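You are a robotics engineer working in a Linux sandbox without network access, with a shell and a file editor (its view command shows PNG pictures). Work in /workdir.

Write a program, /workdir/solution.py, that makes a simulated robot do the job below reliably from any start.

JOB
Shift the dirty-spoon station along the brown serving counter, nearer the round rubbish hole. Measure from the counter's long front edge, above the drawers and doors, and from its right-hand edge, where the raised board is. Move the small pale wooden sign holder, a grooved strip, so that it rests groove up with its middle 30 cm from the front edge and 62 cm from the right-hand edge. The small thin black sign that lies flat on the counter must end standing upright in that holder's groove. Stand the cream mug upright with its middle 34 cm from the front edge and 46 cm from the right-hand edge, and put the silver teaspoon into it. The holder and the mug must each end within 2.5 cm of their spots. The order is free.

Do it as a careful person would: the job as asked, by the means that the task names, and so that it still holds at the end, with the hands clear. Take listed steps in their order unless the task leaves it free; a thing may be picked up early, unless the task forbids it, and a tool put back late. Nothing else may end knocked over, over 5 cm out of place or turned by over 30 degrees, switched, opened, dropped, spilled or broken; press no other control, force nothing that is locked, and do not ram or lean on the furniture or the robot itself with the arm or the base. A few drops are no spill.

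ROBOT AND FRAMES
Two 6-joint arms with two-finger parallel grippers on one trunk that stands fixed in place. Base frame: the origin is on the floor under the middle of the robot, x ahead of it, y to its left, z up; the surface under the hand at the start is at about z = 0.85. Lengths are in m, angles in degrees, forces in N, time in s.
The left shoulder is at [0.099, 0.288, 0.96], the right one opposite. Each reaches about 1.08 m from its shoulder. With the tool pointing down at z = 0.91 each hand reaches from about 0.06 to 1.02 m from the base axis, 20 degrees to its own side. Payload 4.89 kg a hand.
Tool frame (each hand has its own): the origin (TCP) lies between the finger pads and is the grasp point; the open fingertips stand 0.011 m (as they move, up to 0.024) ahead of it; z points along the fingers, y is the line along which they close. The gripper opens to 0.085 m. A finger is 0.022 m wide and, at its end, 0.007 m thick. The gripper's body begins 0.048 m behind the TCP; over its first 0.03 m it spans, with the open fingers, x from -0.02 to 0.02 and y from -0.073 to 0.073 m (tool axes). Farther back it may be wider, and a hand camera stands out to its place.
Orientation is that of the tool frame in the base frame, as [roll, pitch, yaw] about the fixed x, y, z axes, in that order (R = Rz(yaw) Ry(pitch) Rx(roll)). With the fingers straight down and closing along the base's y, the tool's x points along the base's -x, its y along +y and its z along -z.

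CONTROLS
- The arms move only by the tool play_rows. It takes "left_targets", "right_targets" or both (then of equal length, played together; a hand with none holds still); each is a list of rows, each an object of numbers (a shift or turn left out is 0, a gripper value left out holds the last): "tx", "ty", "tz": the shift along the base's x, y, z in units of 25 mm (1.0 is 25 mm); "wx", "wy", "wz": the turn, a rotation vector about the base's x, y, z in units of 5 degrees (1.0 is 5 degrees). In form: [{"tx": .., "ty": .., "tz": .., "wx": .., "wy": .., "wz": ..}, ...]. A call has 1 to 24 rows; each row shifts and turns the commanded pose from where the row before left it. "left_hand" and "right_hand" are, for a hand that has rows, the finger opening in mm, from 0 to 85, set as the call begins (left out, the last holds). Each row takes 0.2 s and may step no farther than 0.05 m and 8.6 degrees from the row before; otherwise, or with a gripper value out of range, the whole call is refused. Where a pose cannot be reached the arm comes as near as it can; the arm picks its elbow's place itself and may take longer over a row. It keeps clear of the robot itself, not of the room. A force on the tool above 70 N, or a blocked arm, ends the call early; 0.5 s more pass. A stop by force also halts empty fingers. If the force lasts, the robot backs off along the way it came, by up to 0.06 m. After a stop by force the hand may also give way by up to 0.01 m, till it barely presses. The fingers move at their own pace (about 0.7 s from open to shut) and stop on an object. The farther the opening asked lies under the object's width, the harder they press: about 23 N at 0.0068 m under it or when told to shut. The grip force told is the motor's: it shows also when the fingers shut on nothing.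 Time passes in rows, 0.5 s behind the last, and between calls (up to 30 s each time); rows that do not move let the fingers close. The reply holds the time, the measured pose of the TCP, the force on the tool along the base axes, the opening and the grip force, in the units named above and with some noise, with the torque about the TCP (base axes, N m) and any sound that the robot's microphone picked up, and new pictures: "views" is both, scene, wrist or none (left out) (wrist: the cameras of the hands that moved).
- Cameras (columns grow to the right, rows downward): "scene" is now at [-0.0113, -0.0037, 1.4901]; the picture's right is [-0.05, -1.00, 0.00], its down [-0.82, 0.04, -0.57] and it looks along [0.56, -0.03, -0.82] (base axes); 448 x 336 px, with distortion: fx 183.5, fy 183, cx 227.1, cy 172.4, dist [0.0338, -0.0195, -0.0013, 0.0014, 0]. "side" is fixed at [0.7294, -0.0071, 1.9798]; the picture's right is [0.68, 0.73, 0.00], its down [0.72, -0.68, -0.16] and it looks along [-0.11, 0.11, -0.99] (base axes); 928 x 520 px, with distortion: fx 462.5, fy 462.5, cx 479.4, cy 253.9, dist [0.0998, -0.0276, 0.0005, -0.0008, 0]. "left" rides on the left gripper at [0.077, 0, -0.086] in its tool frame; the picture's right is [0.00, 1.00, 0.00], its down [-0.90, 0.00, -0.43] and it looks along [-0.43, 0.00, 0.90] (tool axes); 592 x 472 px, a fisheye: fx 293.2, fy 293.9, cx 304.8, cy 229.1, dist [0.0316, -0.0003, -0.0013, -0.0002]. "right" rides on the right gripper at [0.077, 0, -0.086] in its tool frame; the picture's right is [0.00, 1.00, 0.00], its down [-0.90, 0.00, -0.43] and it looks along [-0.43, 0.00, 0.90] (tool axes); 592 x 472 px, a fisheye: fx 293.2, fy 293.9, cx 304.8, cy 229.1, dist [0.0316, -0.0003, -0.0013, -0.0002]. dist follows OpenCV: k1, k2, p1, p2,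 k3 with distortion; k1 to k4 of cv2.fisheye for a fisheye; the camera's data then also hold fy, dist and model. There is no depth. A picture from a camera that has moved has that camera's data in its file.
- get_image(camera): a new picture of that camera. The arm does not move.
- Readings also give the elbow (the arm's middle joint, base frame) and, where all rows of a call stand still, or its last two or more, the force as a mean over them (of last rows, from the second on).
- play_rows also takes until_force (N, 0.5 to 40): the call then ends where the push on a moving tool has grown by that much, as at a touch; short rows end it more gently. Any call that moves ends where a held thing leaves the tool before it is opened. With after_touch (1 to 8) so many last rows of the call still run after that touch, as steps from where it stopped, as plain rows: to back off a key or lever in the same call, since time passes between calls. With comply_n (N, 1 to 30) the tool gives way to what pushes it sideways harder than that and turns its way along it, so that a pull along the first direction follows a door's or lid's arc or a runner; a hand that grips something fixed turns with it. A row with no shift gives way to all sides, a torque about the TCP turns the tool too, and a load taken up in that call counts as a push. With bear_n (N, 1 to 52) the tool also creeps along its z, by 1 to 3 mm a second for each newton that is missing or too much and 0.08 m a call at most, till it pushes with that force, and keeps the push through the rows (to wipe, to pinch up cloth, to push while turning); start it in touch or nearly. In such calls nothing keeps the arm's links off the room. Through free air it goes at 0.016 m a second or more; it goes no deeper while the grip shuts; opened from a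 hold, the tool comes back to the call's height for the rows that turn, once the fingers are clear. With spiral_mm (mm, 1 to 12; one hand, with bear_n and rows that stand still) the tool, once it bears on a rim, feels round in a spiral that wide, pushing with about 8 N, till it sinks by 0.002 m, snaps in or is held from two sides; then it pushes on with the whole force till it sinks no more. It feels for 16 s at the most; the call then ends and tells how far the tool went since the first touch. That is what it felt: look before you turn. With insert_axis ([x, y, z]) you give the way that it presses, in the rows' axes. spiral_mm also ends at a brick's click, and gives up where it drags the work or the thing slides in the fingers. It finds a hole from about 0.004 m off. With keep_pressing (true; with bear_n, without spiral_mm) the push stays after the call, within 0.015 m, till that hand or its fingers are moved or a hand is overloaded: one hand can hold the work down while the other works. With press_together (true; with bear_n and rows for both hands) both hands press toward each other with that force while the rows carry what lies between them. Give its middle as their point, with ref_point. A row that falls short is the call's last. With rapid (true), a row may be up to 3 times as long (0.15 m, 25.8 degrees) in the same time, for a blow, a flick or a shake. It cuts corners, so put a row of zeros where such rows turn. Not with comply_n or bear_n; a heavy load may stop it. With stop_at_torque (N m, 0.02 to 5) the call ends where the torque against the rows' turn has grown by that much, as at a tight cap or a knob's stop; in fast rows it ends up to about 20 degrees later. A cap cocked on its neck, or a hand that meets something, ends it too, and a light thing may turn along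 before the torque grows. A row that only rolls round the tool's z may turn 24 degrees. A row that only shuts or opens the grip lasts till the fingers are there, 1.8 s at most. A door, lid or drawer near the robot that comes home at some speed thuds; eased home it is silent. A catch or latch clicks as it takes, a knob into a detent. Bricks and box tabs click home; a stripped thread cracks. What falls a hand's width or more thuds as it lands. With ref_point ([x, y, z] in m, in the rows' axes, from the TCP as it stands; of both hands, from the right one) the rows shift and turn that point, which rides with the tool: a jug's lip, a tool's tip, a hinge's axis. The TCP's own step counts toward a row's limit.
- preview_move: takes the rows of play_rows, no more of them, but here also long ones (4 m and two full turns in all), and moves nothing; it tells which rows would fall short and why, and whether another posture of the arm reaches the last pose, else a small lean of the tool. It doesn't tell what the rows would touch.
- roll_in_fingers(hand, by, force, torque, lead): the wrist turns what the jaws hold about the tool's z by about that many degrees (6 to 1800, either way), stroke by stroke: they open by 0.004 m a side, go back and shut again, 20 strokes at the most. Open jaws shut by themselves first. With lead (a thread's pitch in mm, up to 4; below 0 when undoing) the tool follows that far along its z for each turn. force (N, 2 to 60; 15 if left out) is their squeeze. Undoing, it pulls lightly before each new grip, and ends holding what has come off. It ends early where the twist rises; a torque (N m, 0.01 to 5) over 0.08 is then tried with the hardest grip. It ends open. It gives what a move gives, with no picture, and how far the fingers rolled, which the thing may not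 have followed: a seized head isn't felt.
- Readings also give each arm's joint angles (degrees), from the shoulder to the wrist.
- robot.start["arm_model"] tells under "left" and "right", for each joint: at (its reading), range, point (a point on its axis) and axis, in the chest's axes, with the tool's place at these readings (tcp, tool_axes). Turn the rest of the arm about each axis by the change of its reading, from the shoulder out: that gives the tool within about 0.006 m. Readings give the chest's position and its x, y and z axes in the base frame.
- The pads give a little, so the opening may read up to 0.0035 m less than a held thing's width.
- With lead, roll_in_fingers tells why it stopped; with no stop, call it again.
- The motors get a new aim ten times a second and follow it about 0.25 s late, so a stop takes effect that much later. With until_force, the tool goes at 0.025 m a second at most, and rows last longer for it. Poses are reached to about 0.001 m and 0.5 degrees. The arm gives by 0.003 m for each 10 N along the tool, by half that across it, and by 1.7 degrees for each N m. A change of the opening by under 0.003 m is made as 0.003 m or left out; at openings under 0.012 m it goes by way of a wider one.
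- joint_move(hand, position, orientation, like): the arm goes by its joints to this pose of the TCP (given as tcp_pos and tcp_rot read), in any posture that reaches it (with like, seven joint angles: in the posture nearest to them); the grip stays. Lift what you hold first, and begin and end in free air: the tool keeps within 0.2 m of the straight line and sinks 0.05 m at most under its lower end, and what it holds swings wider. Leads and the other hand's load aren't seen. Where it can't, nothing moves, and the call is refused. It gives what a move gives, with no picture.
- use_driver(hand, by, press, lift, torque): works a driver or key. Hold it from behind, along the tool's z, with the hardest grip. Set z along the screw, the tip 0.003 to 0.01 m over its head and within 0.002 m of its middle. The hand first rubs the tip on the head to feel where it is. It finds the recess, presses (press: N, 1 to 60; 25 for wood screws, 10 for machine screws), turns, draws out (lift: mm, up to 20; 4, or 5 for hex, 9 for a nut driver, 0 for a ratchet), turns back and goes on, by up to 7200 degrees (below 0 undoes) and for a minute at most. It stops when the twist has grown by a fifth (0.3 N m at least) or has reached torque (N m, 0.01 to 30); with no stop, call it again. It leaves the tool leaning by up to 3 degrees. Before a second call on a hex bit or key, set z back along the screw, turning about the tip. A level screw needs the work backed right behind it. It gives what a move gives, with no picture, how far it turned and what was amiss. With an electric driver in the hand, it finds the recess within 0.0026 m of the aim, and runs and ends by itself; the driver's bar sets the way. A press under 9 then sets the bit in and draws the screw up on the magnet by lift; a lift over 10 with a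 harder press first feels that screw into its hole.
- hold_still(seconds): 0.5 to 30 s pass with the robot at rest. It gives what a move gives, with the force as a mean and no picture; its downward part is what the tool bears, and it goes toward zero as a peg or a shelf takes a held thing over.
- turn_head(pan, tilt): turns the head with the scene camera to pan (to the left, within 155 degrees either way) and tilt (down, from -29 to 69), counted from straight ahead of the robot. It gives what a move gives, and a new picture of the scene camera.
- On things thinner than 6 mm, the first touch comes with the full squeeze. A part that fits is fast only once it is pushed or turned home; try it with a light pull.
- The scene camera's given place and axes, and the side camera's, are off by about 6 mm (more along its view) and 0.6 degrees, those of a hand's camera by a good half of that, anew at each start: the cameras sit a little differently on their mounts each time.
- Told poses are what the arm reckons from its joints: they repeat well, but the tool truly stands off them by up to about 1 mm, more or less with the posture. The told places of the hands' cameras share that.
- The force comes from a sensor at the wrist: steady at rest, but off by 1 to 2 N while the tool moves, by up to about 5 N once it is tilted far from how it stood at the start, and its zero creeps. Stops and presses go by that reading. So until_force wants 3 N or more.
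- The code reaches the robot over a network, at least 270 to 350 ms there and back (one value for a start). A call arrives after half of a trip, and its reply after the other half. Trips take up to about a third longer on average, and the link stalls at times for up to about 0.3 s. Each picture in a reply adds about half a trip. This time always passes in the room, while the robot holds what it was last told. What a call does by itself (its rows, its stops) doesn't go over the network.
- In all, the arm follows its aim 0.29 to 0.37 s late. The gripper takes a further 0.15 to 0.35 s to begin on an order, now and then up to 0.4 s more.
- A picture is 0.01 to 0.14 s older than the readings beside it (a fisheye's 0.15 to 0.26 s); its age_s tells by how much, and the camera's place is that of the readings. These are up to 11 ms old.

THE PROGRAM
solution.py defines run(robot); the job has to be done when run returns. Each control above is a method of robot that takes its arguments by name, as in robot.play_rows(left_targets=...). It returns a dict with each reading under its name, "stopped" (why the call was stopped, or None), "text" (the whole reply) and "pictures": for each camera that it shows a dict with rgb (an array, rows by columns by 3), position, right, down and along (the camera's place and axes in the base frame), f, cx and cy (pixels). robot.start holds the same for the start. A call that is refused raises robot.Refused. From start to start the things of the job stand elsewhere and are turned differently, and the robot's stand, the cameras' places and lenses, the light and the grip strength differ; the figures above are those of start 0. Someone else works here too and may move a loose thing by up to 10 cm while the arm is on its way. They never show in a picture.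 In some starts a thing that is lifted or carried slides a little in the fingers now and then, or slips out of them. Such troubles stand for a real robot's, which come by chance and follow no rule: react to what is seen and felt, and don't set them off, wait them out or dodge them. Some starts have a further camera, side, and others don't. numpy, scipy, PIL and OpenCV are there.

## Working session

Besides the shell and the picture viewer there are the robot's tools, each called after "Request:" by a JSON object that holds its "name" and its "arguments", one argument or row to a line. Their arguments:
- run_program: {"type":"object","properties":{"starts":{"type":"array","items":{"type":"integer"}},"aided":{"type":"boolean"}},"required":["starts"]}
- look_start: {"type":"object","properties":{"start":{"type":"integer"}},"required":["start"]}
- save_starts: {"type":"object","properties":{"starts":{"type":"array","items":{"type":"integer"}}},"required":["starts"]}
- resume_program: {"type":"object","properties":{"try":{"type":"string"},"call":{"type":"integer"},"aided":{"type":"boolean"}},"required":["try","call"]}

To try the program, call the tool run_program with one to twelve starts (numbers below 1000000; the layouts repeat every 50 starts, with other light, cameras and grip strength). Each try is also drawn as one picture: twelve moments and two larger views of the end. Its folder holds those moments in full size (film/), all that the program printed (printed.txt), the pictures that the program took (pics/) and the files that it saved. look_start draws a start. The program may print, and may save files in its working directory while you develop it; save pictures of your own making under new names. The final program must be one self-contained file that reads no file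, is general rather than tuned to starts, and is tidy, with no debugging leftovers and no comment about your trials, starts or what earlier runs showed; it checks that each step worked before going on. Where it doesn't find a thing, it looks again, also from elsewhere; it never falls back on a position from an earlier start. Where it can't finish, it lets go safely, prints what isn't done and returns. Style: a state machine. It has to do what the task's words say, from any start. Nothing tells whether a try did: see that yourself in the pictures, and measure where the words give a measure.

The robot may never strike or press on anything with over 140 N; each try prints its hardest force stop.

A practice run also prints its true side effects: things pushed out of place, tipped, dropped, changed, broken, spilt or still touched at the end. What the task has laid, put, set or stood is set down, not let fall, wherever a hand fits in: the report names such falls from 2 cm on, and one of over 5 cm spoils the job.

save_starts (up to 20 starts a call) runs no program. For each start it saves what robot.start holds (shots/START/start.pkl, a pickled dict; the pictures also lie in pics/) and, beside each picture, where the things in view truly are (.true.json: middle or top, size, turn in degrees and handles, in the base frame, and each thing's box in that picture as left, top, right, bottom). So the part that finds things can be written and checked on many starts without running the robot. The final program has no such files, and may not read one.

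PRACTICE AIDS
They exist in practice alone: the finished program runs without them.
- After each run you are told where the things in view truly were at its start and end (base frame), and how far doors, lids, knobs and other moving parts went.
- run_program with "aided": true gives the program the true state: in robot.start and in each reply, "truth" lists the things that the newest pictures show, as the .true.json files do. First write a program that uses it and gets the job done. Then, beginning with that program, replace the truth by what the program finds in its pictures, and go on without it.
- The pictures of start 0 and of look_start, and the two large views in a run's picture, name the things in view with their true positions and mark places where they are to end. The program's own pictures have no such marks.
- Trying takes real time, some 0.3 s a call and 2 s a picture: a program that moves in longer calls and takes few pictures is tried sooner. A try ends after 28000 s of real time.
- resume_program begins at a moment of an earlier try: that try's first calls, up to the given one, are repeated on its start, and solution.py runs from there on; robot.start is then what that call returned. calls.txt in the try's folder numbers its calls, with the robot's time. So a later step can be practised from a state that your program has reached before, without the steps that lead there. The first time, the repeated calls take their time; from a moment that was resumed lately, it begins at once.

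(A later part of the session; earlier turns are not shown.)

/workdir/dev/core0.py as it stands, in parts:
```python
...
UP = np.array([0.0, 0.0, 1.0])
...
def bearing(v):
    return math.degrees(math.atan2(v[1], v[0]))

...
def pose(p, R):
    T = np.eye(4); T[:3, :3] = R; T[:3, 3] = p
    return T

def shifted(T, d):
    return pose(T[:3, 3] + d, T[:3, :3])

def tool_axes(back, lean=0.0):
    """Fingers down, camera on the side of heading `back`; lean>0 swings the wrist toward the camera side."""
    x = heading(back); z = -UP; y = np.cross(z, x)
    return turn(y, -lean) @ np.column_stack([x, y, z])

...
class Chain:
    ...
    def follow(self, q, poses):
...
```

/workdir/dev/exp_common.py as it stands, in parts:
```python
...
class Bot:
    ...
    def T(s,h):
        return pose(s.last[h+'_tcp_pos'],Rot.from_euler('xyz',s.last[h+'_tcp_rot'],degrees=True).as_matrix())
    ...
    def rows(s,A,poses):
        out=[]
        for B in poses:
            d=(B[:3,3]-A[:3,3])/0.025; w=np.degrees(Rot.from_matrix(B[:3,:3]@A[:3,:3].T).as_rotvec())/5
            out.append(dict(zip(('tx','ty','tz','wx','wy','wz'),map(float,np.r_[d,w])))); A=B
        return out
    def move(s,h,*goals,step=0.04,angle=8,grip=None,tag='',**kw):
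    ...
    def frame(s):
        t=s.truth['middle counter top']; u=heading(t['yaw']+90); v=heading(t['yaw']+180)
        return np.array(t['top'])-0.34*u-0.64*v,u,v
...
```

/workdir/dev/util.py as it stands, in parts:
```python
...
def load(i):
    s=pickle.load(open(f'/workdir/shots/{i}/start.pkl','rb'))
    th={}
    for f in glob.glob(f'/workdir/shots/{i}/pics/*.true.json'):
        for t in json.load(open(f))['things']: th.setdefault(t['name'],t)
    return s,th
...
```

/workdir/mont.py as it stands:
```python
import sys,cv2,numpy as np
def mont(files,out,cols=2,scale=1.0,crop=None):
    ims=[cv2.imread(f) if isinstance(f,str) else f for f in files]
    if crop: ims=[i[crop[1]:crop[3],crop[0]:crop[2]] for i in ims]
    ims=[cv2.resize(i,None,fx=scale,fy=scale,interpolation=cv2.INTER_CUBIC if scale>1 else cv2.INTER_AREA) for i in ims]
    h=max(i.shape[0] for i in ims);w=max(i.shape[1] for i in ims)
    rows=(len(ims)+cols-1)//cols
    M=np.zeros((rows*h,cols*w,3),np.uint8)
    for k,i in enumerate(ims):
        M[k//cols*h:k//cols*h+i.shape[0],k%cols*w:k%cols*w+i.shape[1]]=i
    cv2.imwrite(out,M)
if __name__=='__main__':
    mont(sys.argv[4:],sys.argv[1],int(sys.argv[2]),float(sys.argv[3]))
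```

```bash
cd /workdir/runs/006_start1; grep -v "^ right" printed.txt | cut -c1-150 | head -50;  grep -n "t 14[0-9]\|t 15[0-9]" printed.txt | cut -c1-170; ls p*.png | tr '\n' ' '; python3 ../../mont.py ../../v/a.png 4 0.8 p*mug*.png p*spoonhigh* p*spoonnear* p*spoonheld* p*spoonover* p*right_spoonin* p*spoonput*
```

```text
 left t 3.1 pos [0.33, 0.6802, 1.2003] err [0.  0.2 0.3] 0.17 F [0.4, -1.1, 0.8] gap 0.0851 0.2 [-65.0, -18.4, 0.0, 96.8, 78.4, 89.9, -45.0]
grip 0 0.0083 42.0 [1.6, -3.4, 1.7] None 34.4
   TRUE dirty spoon mug [0.55, 0.238, 0.909] -21.0 7 [0.858, 0.96]
   TRUE dirty spoon mug [0.895, -0.132, 0.911] -55.0 7 [0.86, 0.962]
STOP stopped in row 12 (right hand): the force on the tool changed by as much as was asked; the commanded pose now lies on the row's line, as far alon
   TRUE dirty spoon mug [0.895, -0.132, 0.896] -55.0 7 [0.845, 0.946]
grip 36 0.0363 0.0 [-0.1, -2.2, -1.3] None 51.1
   TRUE dirty spoon mug [0.899, -0.129, 0.894] -52.0 0 [0.85, 0.938]
goal [ 0.90527922 -0.12727922  0.85      ]
j7 70.59482056988148
STOP stopped in row 14 (right hand): the force on the tool changed by as much as was asked; the commanded pose now lies on the row's line, as far alon
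grip 0 0.0096 41.8 [0.4, 0.1, 0.3] None 68.1
   TRUE teaspoon [0.668, -0.153, 0.886] 121.0 0 [0.881, 0.892]
   TRUE teaspoon [0.906, -0.129, 1.024] -166.0 70 [0.961, 1.087]
STOP stopped in row 23 (right hand): the force on the tool changed by as much as was asked; the commanded pose now lies on the row's line, as far alon
   TRUE teaspoon [0.928, -0.12, 0.909] -132.0 61 [0.849, 0.968]
   TRUE dirty spoon mug [0.899, -0.13, 0.894] -52.0 0 [0.85, 0.938]
grip 30 0.03 0.1 [0.2, -4.8, -2.3] None 86.3
   TRUE teaspoon [0.928, -0.12, 0.909] -132.0 61 [0.849, 0.968]
   TRUE dirty spoon mug [0.899, -0.13, 0.894] -52.0 0 [0.85, 0.938]
grip 0 0.0241 41.7 [-0.2, -0.9, 0.9] None 103.4
   TRUE sign holder [0.477, 0.255, 0.88] -82.0 0 [0.87, 0.889]
STOP stopped in row 13 (right hand): the force on the tool changed by as much as was asked; the commanded pose now lies on the row's line, as far alon
grip 45 0.0452 0.0 [-0.5, -0.9, 1.1] None 115.9
   TRUE sign holder [0.764, -0.043, 0.859] -45.0 0 [0.85, 0.868]
goal [ 0.76385786 -0.04242641  0.85      ]
   TRUE dirty spoons sign [0.383, 0.057, 0.851] -45.0 90 [0.85, 0.853]
STOP stopped in row 9 (right hand): the force on the tool changed by as much as was asked; the commanded pose now lies on the row's line, as far along
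touch right t 129.4 pos [0.3968, 0.0713, 0.8755] err [-0.3  0.2 10.5] 0.24 F [0.0, 0.3, 2.2] gap 0.0399 0.1 [42.5, 22.9, 0.0, 103.7, 126.7, 89.9, -2.3
drag right t 134.8 pos [0.3334, 0.0073, 0.8751] err [ 1.3  1.2 -0.3] 0.49 F [2.6, 1.6, 7.7] gap 0.0403 0.6 [42.0, 12.6, 0.0, 118.5, 131.3, 89.8, -3.4]
   TRUE dirty spoons sign [0.323, -0.003, 0.851] -45.0 90 [0.85, 0.853]
   TRUE dirty spoons sign [0.323, -0.003, 0.851] -45.0 90 [0.85, 0.853]
STOP stopped in row 9 (right hand): the force on the tool changed by as much as was asked; the commanded pose now lies on the row's line, as far along
touch right t 143.5 pos [0.3374, 0.0107, 0.8755] err [ 0.3 -0.4 10.5] 0.33 F [0.0, 0.3, 1.7] gap 0.0399 0.4 [42.0, 13.3, 0.0, 117.6, 131.0, 89.9, -3.2
drag right t 146.7 pos [0.3328, 0.007, 0.8751] err [ 0.7  0.9 -0.1] 0.14 F [2.5, 1.4, 7.6] gap 0.0403 0.9 [42.1, 12.7, 0.0, 118.4, 131.1, 90.1, -2.7]
   TRUE dirty spoons sign [0.318, -0.007, 0.851] -46.0 90 [0.85, 0.853]
overhang 0.029218866814117603
   TRUE dirty spoons sign [0.345, -0.057, 0.001] -68.0 90 [0.0, 0.003]
grip 0 0.0 32.7 [-0.6, -3.9, -1.8] None 166.6
   TRUE dirty spoons sign [0.345, -0.057, 0.001] -68.0 90 [0.0, 0.003]
   TRUE dirty spoons sign [0.345, -0.057, 0.001] -68.0 90 [0.0, 0.003]
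   TRUE dirty spoons sign [0.345, -0.057, 0.001] -68.0 90 [0.0, 0.003]
   TRUE sign holder [0.764, -0.043, 0.859] -45.0 0 [0.85, 0.868]
   TRUE dirty spoons sign [0.345, -0.057, 0.001] -68.0 90 [0.0, 0.003]
   TRUE sign holder [0.764, -0.043, 0.859] -45.0 0 [0.85, 0.868]
grip 25 0.0248 0.1 [-0.1, -0.4, 0.6] None 189.2
   TRUE dirty spoons sign [0.345, -0.057, 0.001] -68.0 90 [0.0, 0.003]
   TRUE sign holder [0.764, -0.043, 0.859] -45.0 0 [0.85, 0.868]
66: right t 140.4 pos [0.337, 0.0117, 0.8862] err [-0.1  0.6  0.2] 0.58 F [-0.8, -0.3, 1.3] gap 0.0399 0.2 [41.9, 12.4, 0.0, 116.6, 128.6, 89.6, -3.4]
69:touch right t 143.5 pos [0.3374, 0.0107, 0.8755] err [ 0.3 -0.4 10.5] 0.33 F [0.0, 0.3, 1.7] gap 0.0399 0.4 [42.0, 13.3, 0.0, 117.6, 131.0, 89.9, -3.2]
70:drag right t 146.7 pos [0.3328, 0.007, 0.8751] err [ 0.7  0.9 -0.1] 0.14 F [2.5, 1.4, 7.6] gap 0.0403 0.9 [42.1, 12.7, 0.0, 118.4, 131.1, 90.1, -2.7]
71: right t 148.4 pos [0.3314, 0.006, 0.9323] err [-1.4 -1.  -2.8] 0.0 F [-0.5, -0.1, 0.2] gap 0.0399 0.1 [42.2, 7.4, 0.0, 114.5, 121.9, 90.1, -2.7]
74: right t 152.9 pos [0.2711, -0.0553, 0.9651] err [2.4 1.  0.7] 2.77 F [0.2, -3.3, -0.7] gap 0.0399 0.1 [36.4, -3.8, 0.0, 159.3, 209.0, 81.8, 82.6]
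75: right t 154.1 pos [0.2712, -0.0552, 0.9652] err [  2.5   1.1 104.8] 2.89 F [0.3, -3.2, -0.7] gap 0.0399 0.1 [36.4, -3.8, 0.0, 159.3, 209.0, 81.8, 82.5]
p01_right_survey.png p02_right_survey.png p03_right_survey.png p04_right_survey.png p05_right_survey.png p06_right_mughigh.png p07_right_mugnear.png p08_right_mugat.png p09_right_mugheld.png p10_right_mugover.png p11_right_mugput.png p12_right_spoonhigh.png p13_right_spoonnear.png p14_right_spoonat.png p15_right_spoonheld.png p16_right_spoonover.png p17_right_spoonin.png p18_scene_spoonin.png p19_right_spoonput.png p20_right_holderhigh.png p21_right_holdernear.png p22_right_holderat.png p23_right_holderheld.png p24_right_holderover.png p25_right_holderopen.png p26_right_holderput.png p27_right_low.png p28_right_near.png p29_right_slid.png p30_right_low.png p31_right_near.png p32_right_slid.png p33_right_pre.png p34_right_under.png p35_right_raised.png p36_right_shut.png p37_right_up.png p38_scene_up.png p39_right_beside.png p40_right_above.png p41_scene_above.png p42_right_in.png p43_right_done.png p44_right_check.png p45_scene_check.png 
```

View /workdir/v/a.png

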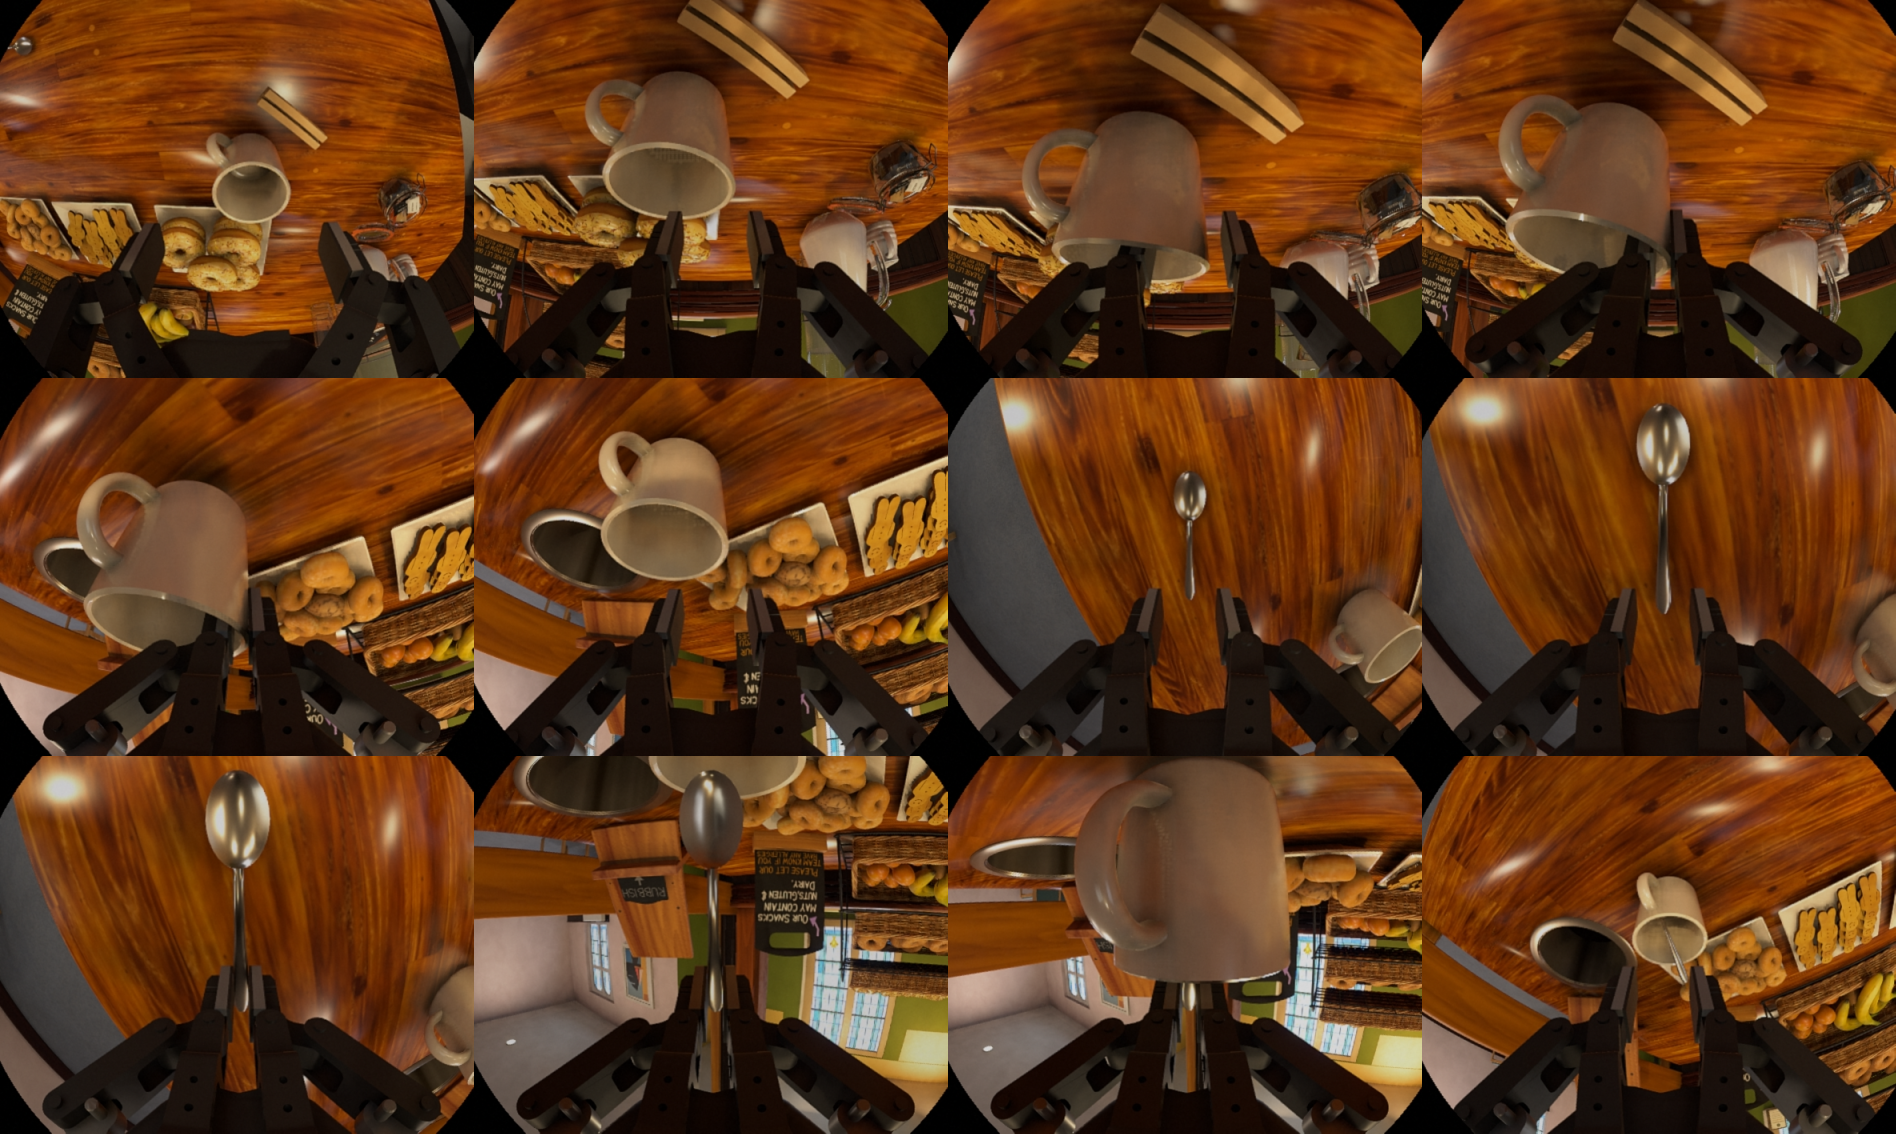

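```bash
cd /workdir/runs/006_start1; sed -n 20,40p printed.txt | cut -c1-190;  python3 ../../mont.py ../../v/a.png 4 0.8 p0[1-5]* p2[0-6]*
```

```text
   TRUE dirty spoon mug [0.899, -0.129, 0.894] -52.0 0 [0.85, 0.938]
goal [ 0.90527922 -0.12727922  0.85      ]
j7 70.59482056988148
 right t 56.9 pos [0.6692, -0.154, 0.9704] err [0.2 0.  0.4] 0.22 F [-0.5, -0.5, 0.5] gap 0.0304 0.1 [11.9, 25.3, 0.0, 84.3, 109.6, 89.9, 70.9]
 right t 59.5 pos [0.6895, -0.1888, 0.8955] err [-0.1 -0.5  0. ] 0.22 F [0.1, 0.0, 0.3] gap 0.0304 0.1 [8.6, 30.2, 0.0, 88.7, 118.9, 89.8, 67.5]
STOP stopped in row 14 (right hand): the force on the tool changed by as much as was asked; the commanded pose now lies on the row's line, as far along as the tool got
 right t 63.6 pos [0.6902, -0.1885, 0.8734] err [ 0.6 -0.2  3.9] 0.35 F [0.1, -0.1, 1.3] gap 0.0304 0.1 [8.7, 31.7, 0.0, 90.1, 122.1, 90.1, 67.9]
 right t 64.9 pos [0.6902, -0.1885, 0.8746] err [0. 0. 0.] 0.14 F [0.2, 0.1, 0.3] gap 0.0304 0.0 [8.7, 31.6, 0.0, 90.1, 122.0, 90.1, 67.9]
grip 0 0.0096 41.8 [0.4, 0.1, 0.3] None 68.1
 right t 70.0 pos [0.689, -0.1875, 0.9056] err [-0.6  0.8  0.1] 0.35 F [0.0, -0.1, -0.4] gap 0.0096 41.3 [8.8, 29.6, 0.0, 87.9, 117.5, 90.2, 68.0]
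   TRUE teaspoon [0.668, -0.153, 0.886] 121.0 0 [0.881, 0.892]
 right t 73.8 pos [0.6688, -0.1547, 1.0495] err [-0.2 -0.7 -0.5] 0.28 F [-0.1, -1.3, -1.2] gap 0.0096 41.8 [11.9, 14.2, 0.0, 94.9, 128.9, 90.1, 0.9]
 right t 76.3 pos [0.9012, -0.1289, 1.0681] err [ 0.1 -0.3  0.6] 0.48 F [0.5, -4.3, -3.5] gap 0.0096 42.1 [10.2, 42.9, 0.0, 80.2, 193.1, 89.1, -0.8]
   TRUE teaspoon [0.906, -0.129, 1.024] -166.0 70 [0.961, 1.087]
STOP stopped in row 23 (right hand): the force on the tool changed by as much as was asked; the commanded pose now lies on the row's line, as far along as the tool got
 right t 82.7 pos [0.9018, -0.129, 0.9609] err [ 0.7 -0.4  5.4] 0.21 F [1.6, -4.2, -1.8] gap 0.0092 42.0 [10.1, 52.2, 0.0, 81.7, 204.0, 88.9, -0.3]
   TRUE teaspoon [0.928, -0.12, 0.909] -132.0 61 [0.849, 0.968]
   TRUE dirty spoon mug [0.899, -0.13, 0.894] -52.0 0 [0.85, 0.938]
grip 30 0.03 0.1 [0.2, -4.8, -2.3] None 86.3
 right t 88.3 pos [0.8742, -0.1346, 1.0213] err [ 0.4  0.  -0.1] 0.0 F [0.5, -4.7, -2.8] gap 0.03 0.1 [10.1, 43.7, 0.0, 87.2, 200.9, 88.9, -0.4]
 right t 90.8 pos [0.8197, -0.1441, 1.0706] err [-0.8  0.3  0.6] 0.19 F [0.1, -2.2, -1.7] gap 0.03 0.1 [10.4, 33.0, 0.0, 64.6, 117.7, 89.9, -0.6]
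```

View /workdir/v/a.png

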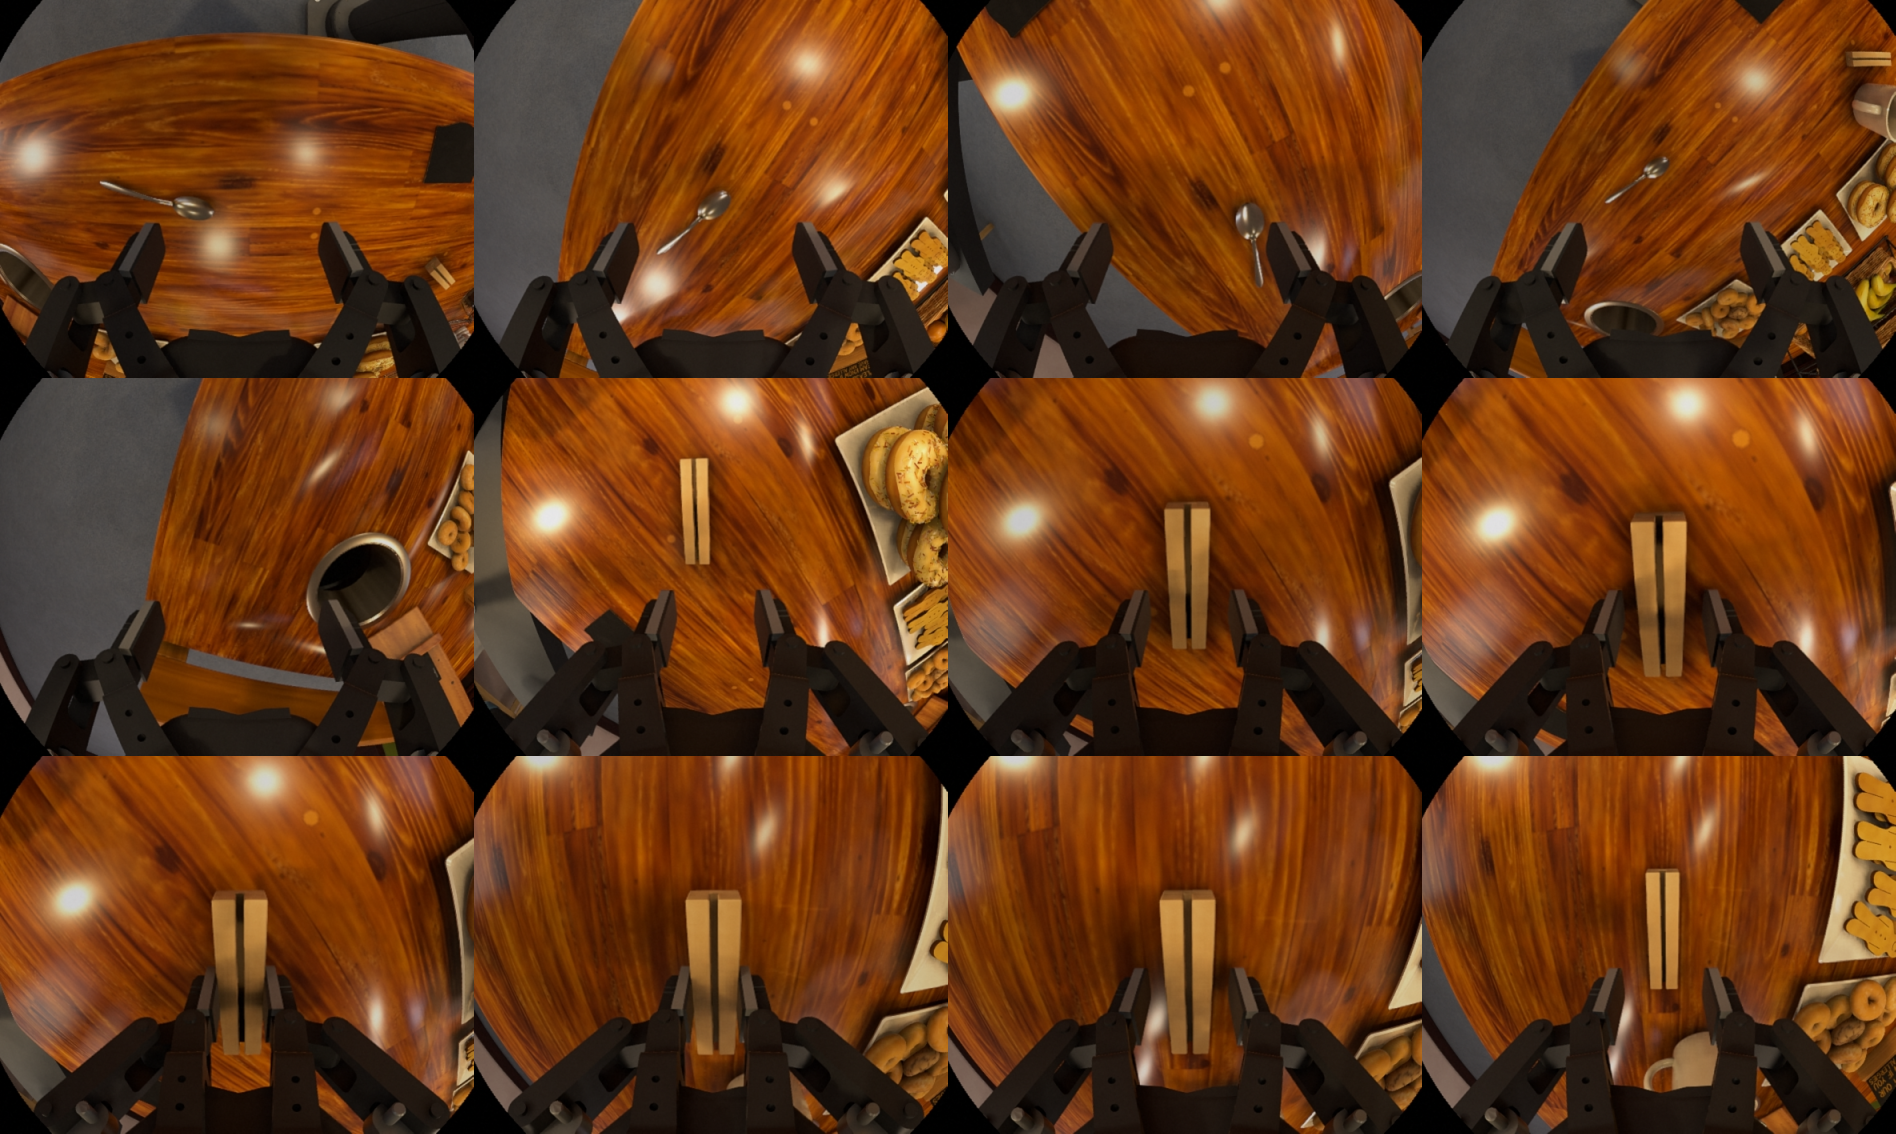

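```bash
cd /workdir/runs/006_start1; python3 -c "
import pickle
P=pickle.load(open('pics.pkl','rb'))
for p in P[14:20]: print(p['tag'],p['cam'],p['truth']['teaspoon'],p['tool']['right'][:3,3])
"; ls film; python3 ../../mont.py ../../v/a.png 3 1.0 p17* p18* p19*; python3 ../../mont.py ../../v/b.png 1 0.9 film.png
```

```text
spoonheld right {'name': 'teaspoon', 'centre': [0.668, -0.153, 0.886], 'size': [0.13, 0.027, 0.01], 'yaw': 121.0, 'tilt': 0, 'foot_top_z': [0.881, 0.892]} [ 0.689  -0.1875  0.9056]
spoonover right {'name': 'teaspoon', 'centre': [0.906, -0.129, 1.024], 'size': [0.13, 0.027, 0.01], 'yaw': -166.0, 'tilt': 70, 'foot_top_z': [0.961, 1.087]} [ 0.9012 -0.1289  1.0681]
spoonin right {'name': 'teaspoon', 'centre': [0.93, -0.123, 0.911], 'size': [0.13, 0.027, 0.01], 'yaw': -139.0, 'tilt': 60, 'foot_top_z': [0.851, 0.971]} [ 0.9018 -0.129   0.9609]
spoonin scene {'name': 'teaspoon', 'centre': [0.928, -0.12, 0.909], 'size': [0.13, 0.027, 0.01], 'yaw': -132.0, 'tilt': 61, 'foot_top_z': [0.849, 0.968]} [ 0.9018 -0.129   0.9609]
spoonput right {'name': 'teaspoon', 'centre': [0.928, -0.12, 0.909], 'size': [0.13, 0.027, 0.01], 'yaw': -132.0, 'tilt': 61, 'foot_top_z': [0.849, 0.968]} [ 0.8197 -0.1441  1.0706]
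holderhigh right {'name': 'teaspoon', 'centre': [0.928, -0.12, 0.909], 'size': [0.13, 0.027, 0.01], 'yaw': -132.0, 'tilt': 61, 'foot_top_z': [0.849, 0.968]} [0.4987 0.2344 0.9902]
00_0s.png
01_19s.png
02_36s.png
03_53s.png
04_70s.png
05_84s.png
06_98s.png
07_116s.png
08_138s.png
09_163s.png
10_180s.png
11_196s.png
```

View /workdir/v/a.png

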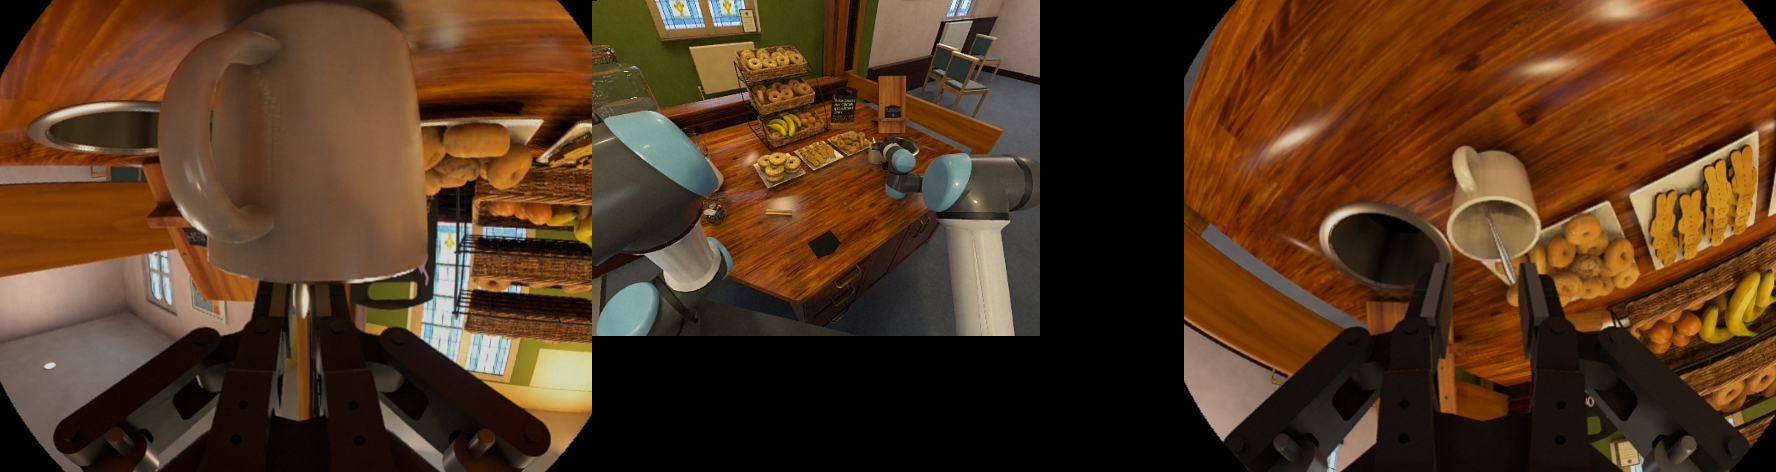

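View /workdir/v/b.png

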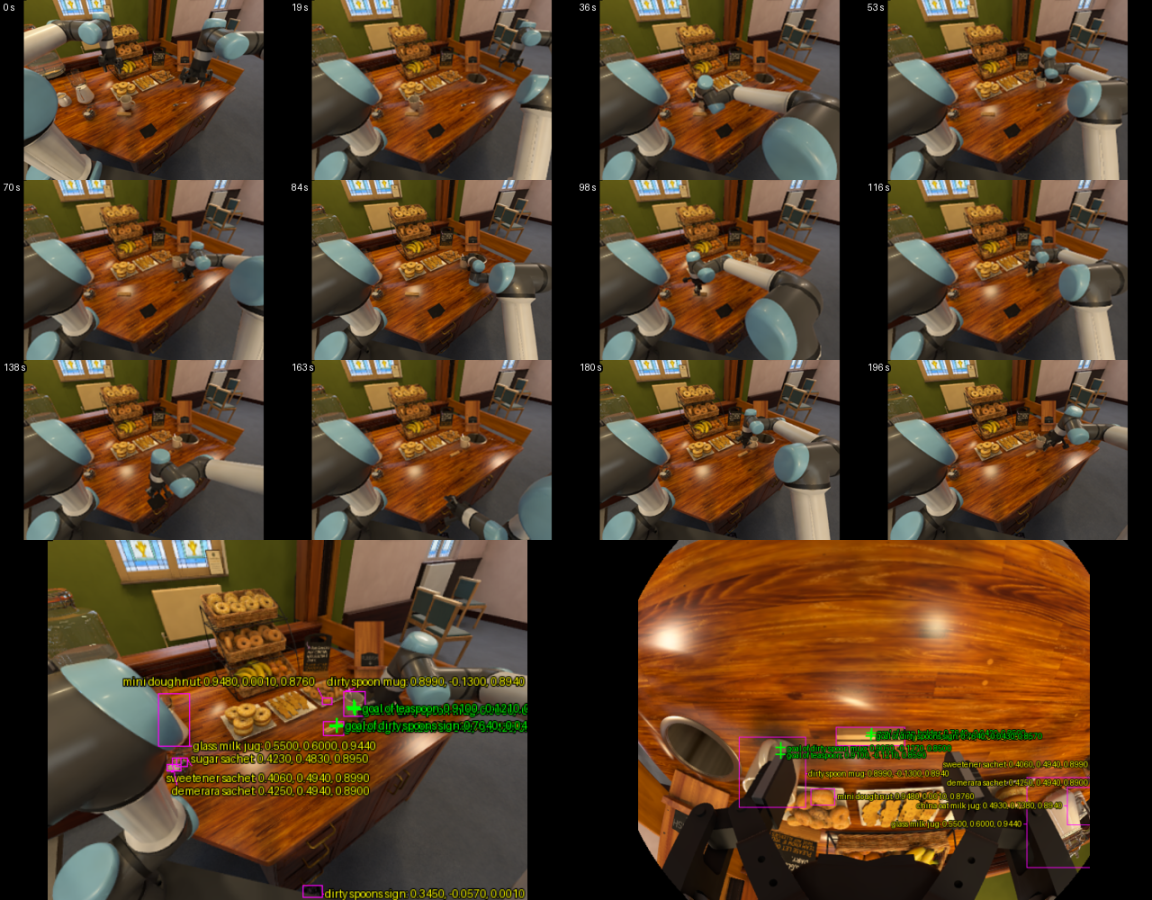

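```bash
cd /workdir/dev && cat > exp3.py <<'E'
def run(robot):
    b=Bot(robot); o,u,v=b.frame(); h='right'
    b.move('left',pose([0.33,0.68,1.2],tool_axes(200)))
    b.move(h,pose(o+0.05*u+0.96*v+0.12*UP,tool_axes(bearing(-u))))
    first=True
    for cam in (1,-1):
     for al in (35,):
      for vv in (0.35,0.45,0.55,0.7,0.9,0.96,1.0,1.03):
        crest=o-0.028*u+vv*v
        z=u*math.cos(math.radians(al))-UP*math.sin(math.radians(al)); n=np.cross(z,v); n*=np.sign(n[2])
        R=np.column_stack([cam*v,np.cross(z,cam*v),z]); G=pose(crest+0.002*z+0.02*n,R)
        for back in (0.03,):
            W=[pose(G[:3,3]+0.12*UP+0.05*u,tool_axes(bearing(cam*v))),shifted(G,-back*u+0.04*UP),shifted(G,-back*u-0.004*UP),G,shifted(G,0.06*UP)]
            r=robot.preview_move(**{h+'_targets':b.rows(b.T(h),W)})
            q=b.chain[h].follow(b.q(h),W[:3])
            if first: print(r); first=False
            print(cam,al,vv,back,None if q is None else np.degrees(q).round(0),r['text'][:330].replace('\n',' | '))
E
cat core0.py exp_common.py exp3.py > ../solution.py
```

```text
(no output)
```

Request:
{"name": "run_program", "arguments": {
  "starts": [1],
  "aided": true
}}

```text
start 1: the program ran to its end; ended at 12 s after 18 calls; force stops 0; side effects: none; picture: runs/007_start1/film.png
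truly, at the start (base frame, m): sign holder middle [0.477, 0.256, 0.859], turned -82.0 degrees; middle counter top top [0.778, 0.0, 0.85], turned -45.0 degrees; dirty spoons sign middle [0.383, 0.057, 0.851], turned -45.0 degrees; dirty spoons holder groove top [0.477, 0.256, 0.857], turned -82.0 degrees; dirty spoon mug middle [0.557, 0.246, 0.894], turned -3.0 degrees; teaspoon middle [0.669, -0.154, 0.855], turned 121.0 degrees; iced doughnut middle [0.669, 0.338, 0.906], turned 165.0 degrees; iced doughnut middle [0.72, 0.338, 0.931]; iced doughnut middle [0.663, 0.34, 0.875], turned -45.0 degrees; iced doughnut middle [0.734, 0.278, 0.906], turned -125.0 degrees; iced doughnut middle [0.725, 0.399, 0.904], turned -55.0 degrees; iced doughnut middle [0.727, 0.393, 0.873], turned 95.0 degrees; iced doughnut middle [0.741, 0.281, 0.876], turned 25.0 degrees; square plate middle [0.728, 0.343, 0.859], turned -47.0 degrees; sugar sachet middle [0.423, 0.483, 0.895], turned -28.0 degrees; cinnamon sachet middle [0.436, 0.487, 0.889], turned -59.0 degrees
truly, at the end (base frame, m): sign holder middle [0.477, 0.256, 0.859], turned -82.0 degrees; middle counter top top [0.778, 0.0, 0.85], turned -45.0 degrees; dirty spoons sign middle [0.383, 0.057, 0.851], turned -45.0 degrees; dirty spoons holder groove top [0.477, 0.256, 0.857], turned -82.0 degrees; dirty spoon mug middle [0.557, 0.246, 0.894], turned -3.0 degrees; teaspoon middle [0.669, -0.154, 0.855], turned 121.0 degrees; top counter drawer middle [0.515, 0.12, 0.674], slid to 0.0 (shut 0.0, open 0.38); glass milk jug middle [0.55, 0.6, 0.944], turned -62.0 degrees; sweetener sachet middle [0.406, 0.494, 0.899], turned -103.0 degrees; china oat milk jug middle [0.493, 0.738, 0.894], turned -25.0 degrees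; sweetener sachet middle [0.404, 0.492, 0.894], turned -88.0 degrees; sugar sachet middle [0.423, 0.505, 0.889], turned 16.0 degrees; demerara sachet middle [0.425, 0.494, 0.89], turned 42.0 degrees; sugar sachet middle [0.423, 0.483, 0.895], turned -28.0 degrees; cinnamon sachet middle [0.435, 0.495, 0.89], turned -23.0 degrees; cinnamon sachet middle [0.436, 0.487, 0.889], turned -59.0 degrees
truly, parts that move: sachet jar clip turns from 0 (shut) to 150 (open) degrees: 150 at the start, 150 to 150 on the way, 150 at the end; top counter drawer slides from 0 (shut) to 380 (open) mm: 0 at the start, 0 to 0 on the way, 0 at the end
ilt': 7, 'foot_top_z': [0.887, 0.9]}, {'name': 'sugar sachet', 'centre': [0.423, 0.505, 0.889], 'size': [0.042, 0.021, 0.006], 'yaw': 16.0, 'tilt': 35, 'foot_top_z': [0.873, 0.905]}, {'name': 'demerara sachet', 'centre': [0.425, 0.494, 0.89], 'size': [0.042, 0.021, 0.006], 'yaw': 42.0, 'tilt': 40, 'foot_top_z': [0.873, 0.907]}, {'name': 'sugar sachet', 'centre': [0.423, 0.483, 0.895], 'size': [0.042, 0.021, 0.006], 'yaw': -28.0, 'tilt': 15, 'foot_top_z': [0.886, 0.904]}, {'name': 'cinnamon sachet', 'centre': [0.435, 0.495, 0.89], 'size': [0.042, 0.021, 0.006], 'yaw': -23.0, 'tilt': 41, 'foot_top_z': [0.873, 0.906]}, {'name': 'cinnamon sachet', 'centre': [0.436, 0.487, 0.889], 'size': [0.042, 0.021, 0.006], 'yaw': -59.0, 'tilt': 42, 'foot_top_z': [0.871, 0.907]}], 'pictures': {}}
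1 35 0.35 0.03 [-35.  34. 116. 163.  36.  17.] every row is in reach
1 35 0.45 0.03 [-33.  28. 131. 175.  37.  20.] every row is in reach
1 35 0.55 0.03 [-30.  24. 144. 189.  38.  26.] every row is in reach
1 35 0.7 0.03 [-19.  28. 160. 219.  42.  40.] right hand would fall short: row 3 (row 3: the arm would meet the robot's body; short by 0.041 m and 0.0 degrees; another posture of the arm reaches the last pose)
1 35 0.9 0.03 [ 21.  41. 162. 256.  71.  76.] right hand would fall short: row 2, 3 (row 2: the arm would meet the robot's body; short by 0.012 m and 6.0 degrees; another posture of the arm reaches the last pose)
1 35 0.96 0.03 [ 38.  38. 159. 252.  85.  86.] every row is in reach
1 35 1.0 0.03 [ 49.  36. 155. 246.  93.  92.] every row is in reach
1 35 1.03 0.03 [ 56.  35. 152. 242.  99.  96.] every row is in reach
-1 35 0.35 0.03 [ -35.   34.  116.  163.   36. -163.] every row is in reach
-1 35 0.45 0.03 [ -33.   28.  131.  175.   37. -160.] every row is in reach
-1 35 0.55 0.03 [ -30.   24.  144.  189.   38. -154.] every row is in reach
-1 35 0.7 0.03 [ -19.   28.  160.  219.   42. -140.] right hand would fall short: row 3 (row 3: the arm would meet the robot's body; short by 0.042 m and 0.0 degrees; another posture of the arm reaches the last pose)
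-1 35 0.9 0.03 [  21.   41.  162.  256.   71. -104.] right hand would fall short: row 2, 3 (row 2: the arm would meet the robot's body; short by 0.013 m and 6.0 degrees; another posture of the arm reaches the last pose)
-1 35 0.96 0.03 [ 38.  38. 159. 252.  85. -94.] every row is in reach
-1 35 1.0 0.03 [ 49.  36. 155. 246.  93. -88.] every row is in reach
-1 35 1.03 0.03 [ 56.  35. 152. 242.  99. -84.] every row is in reach
```

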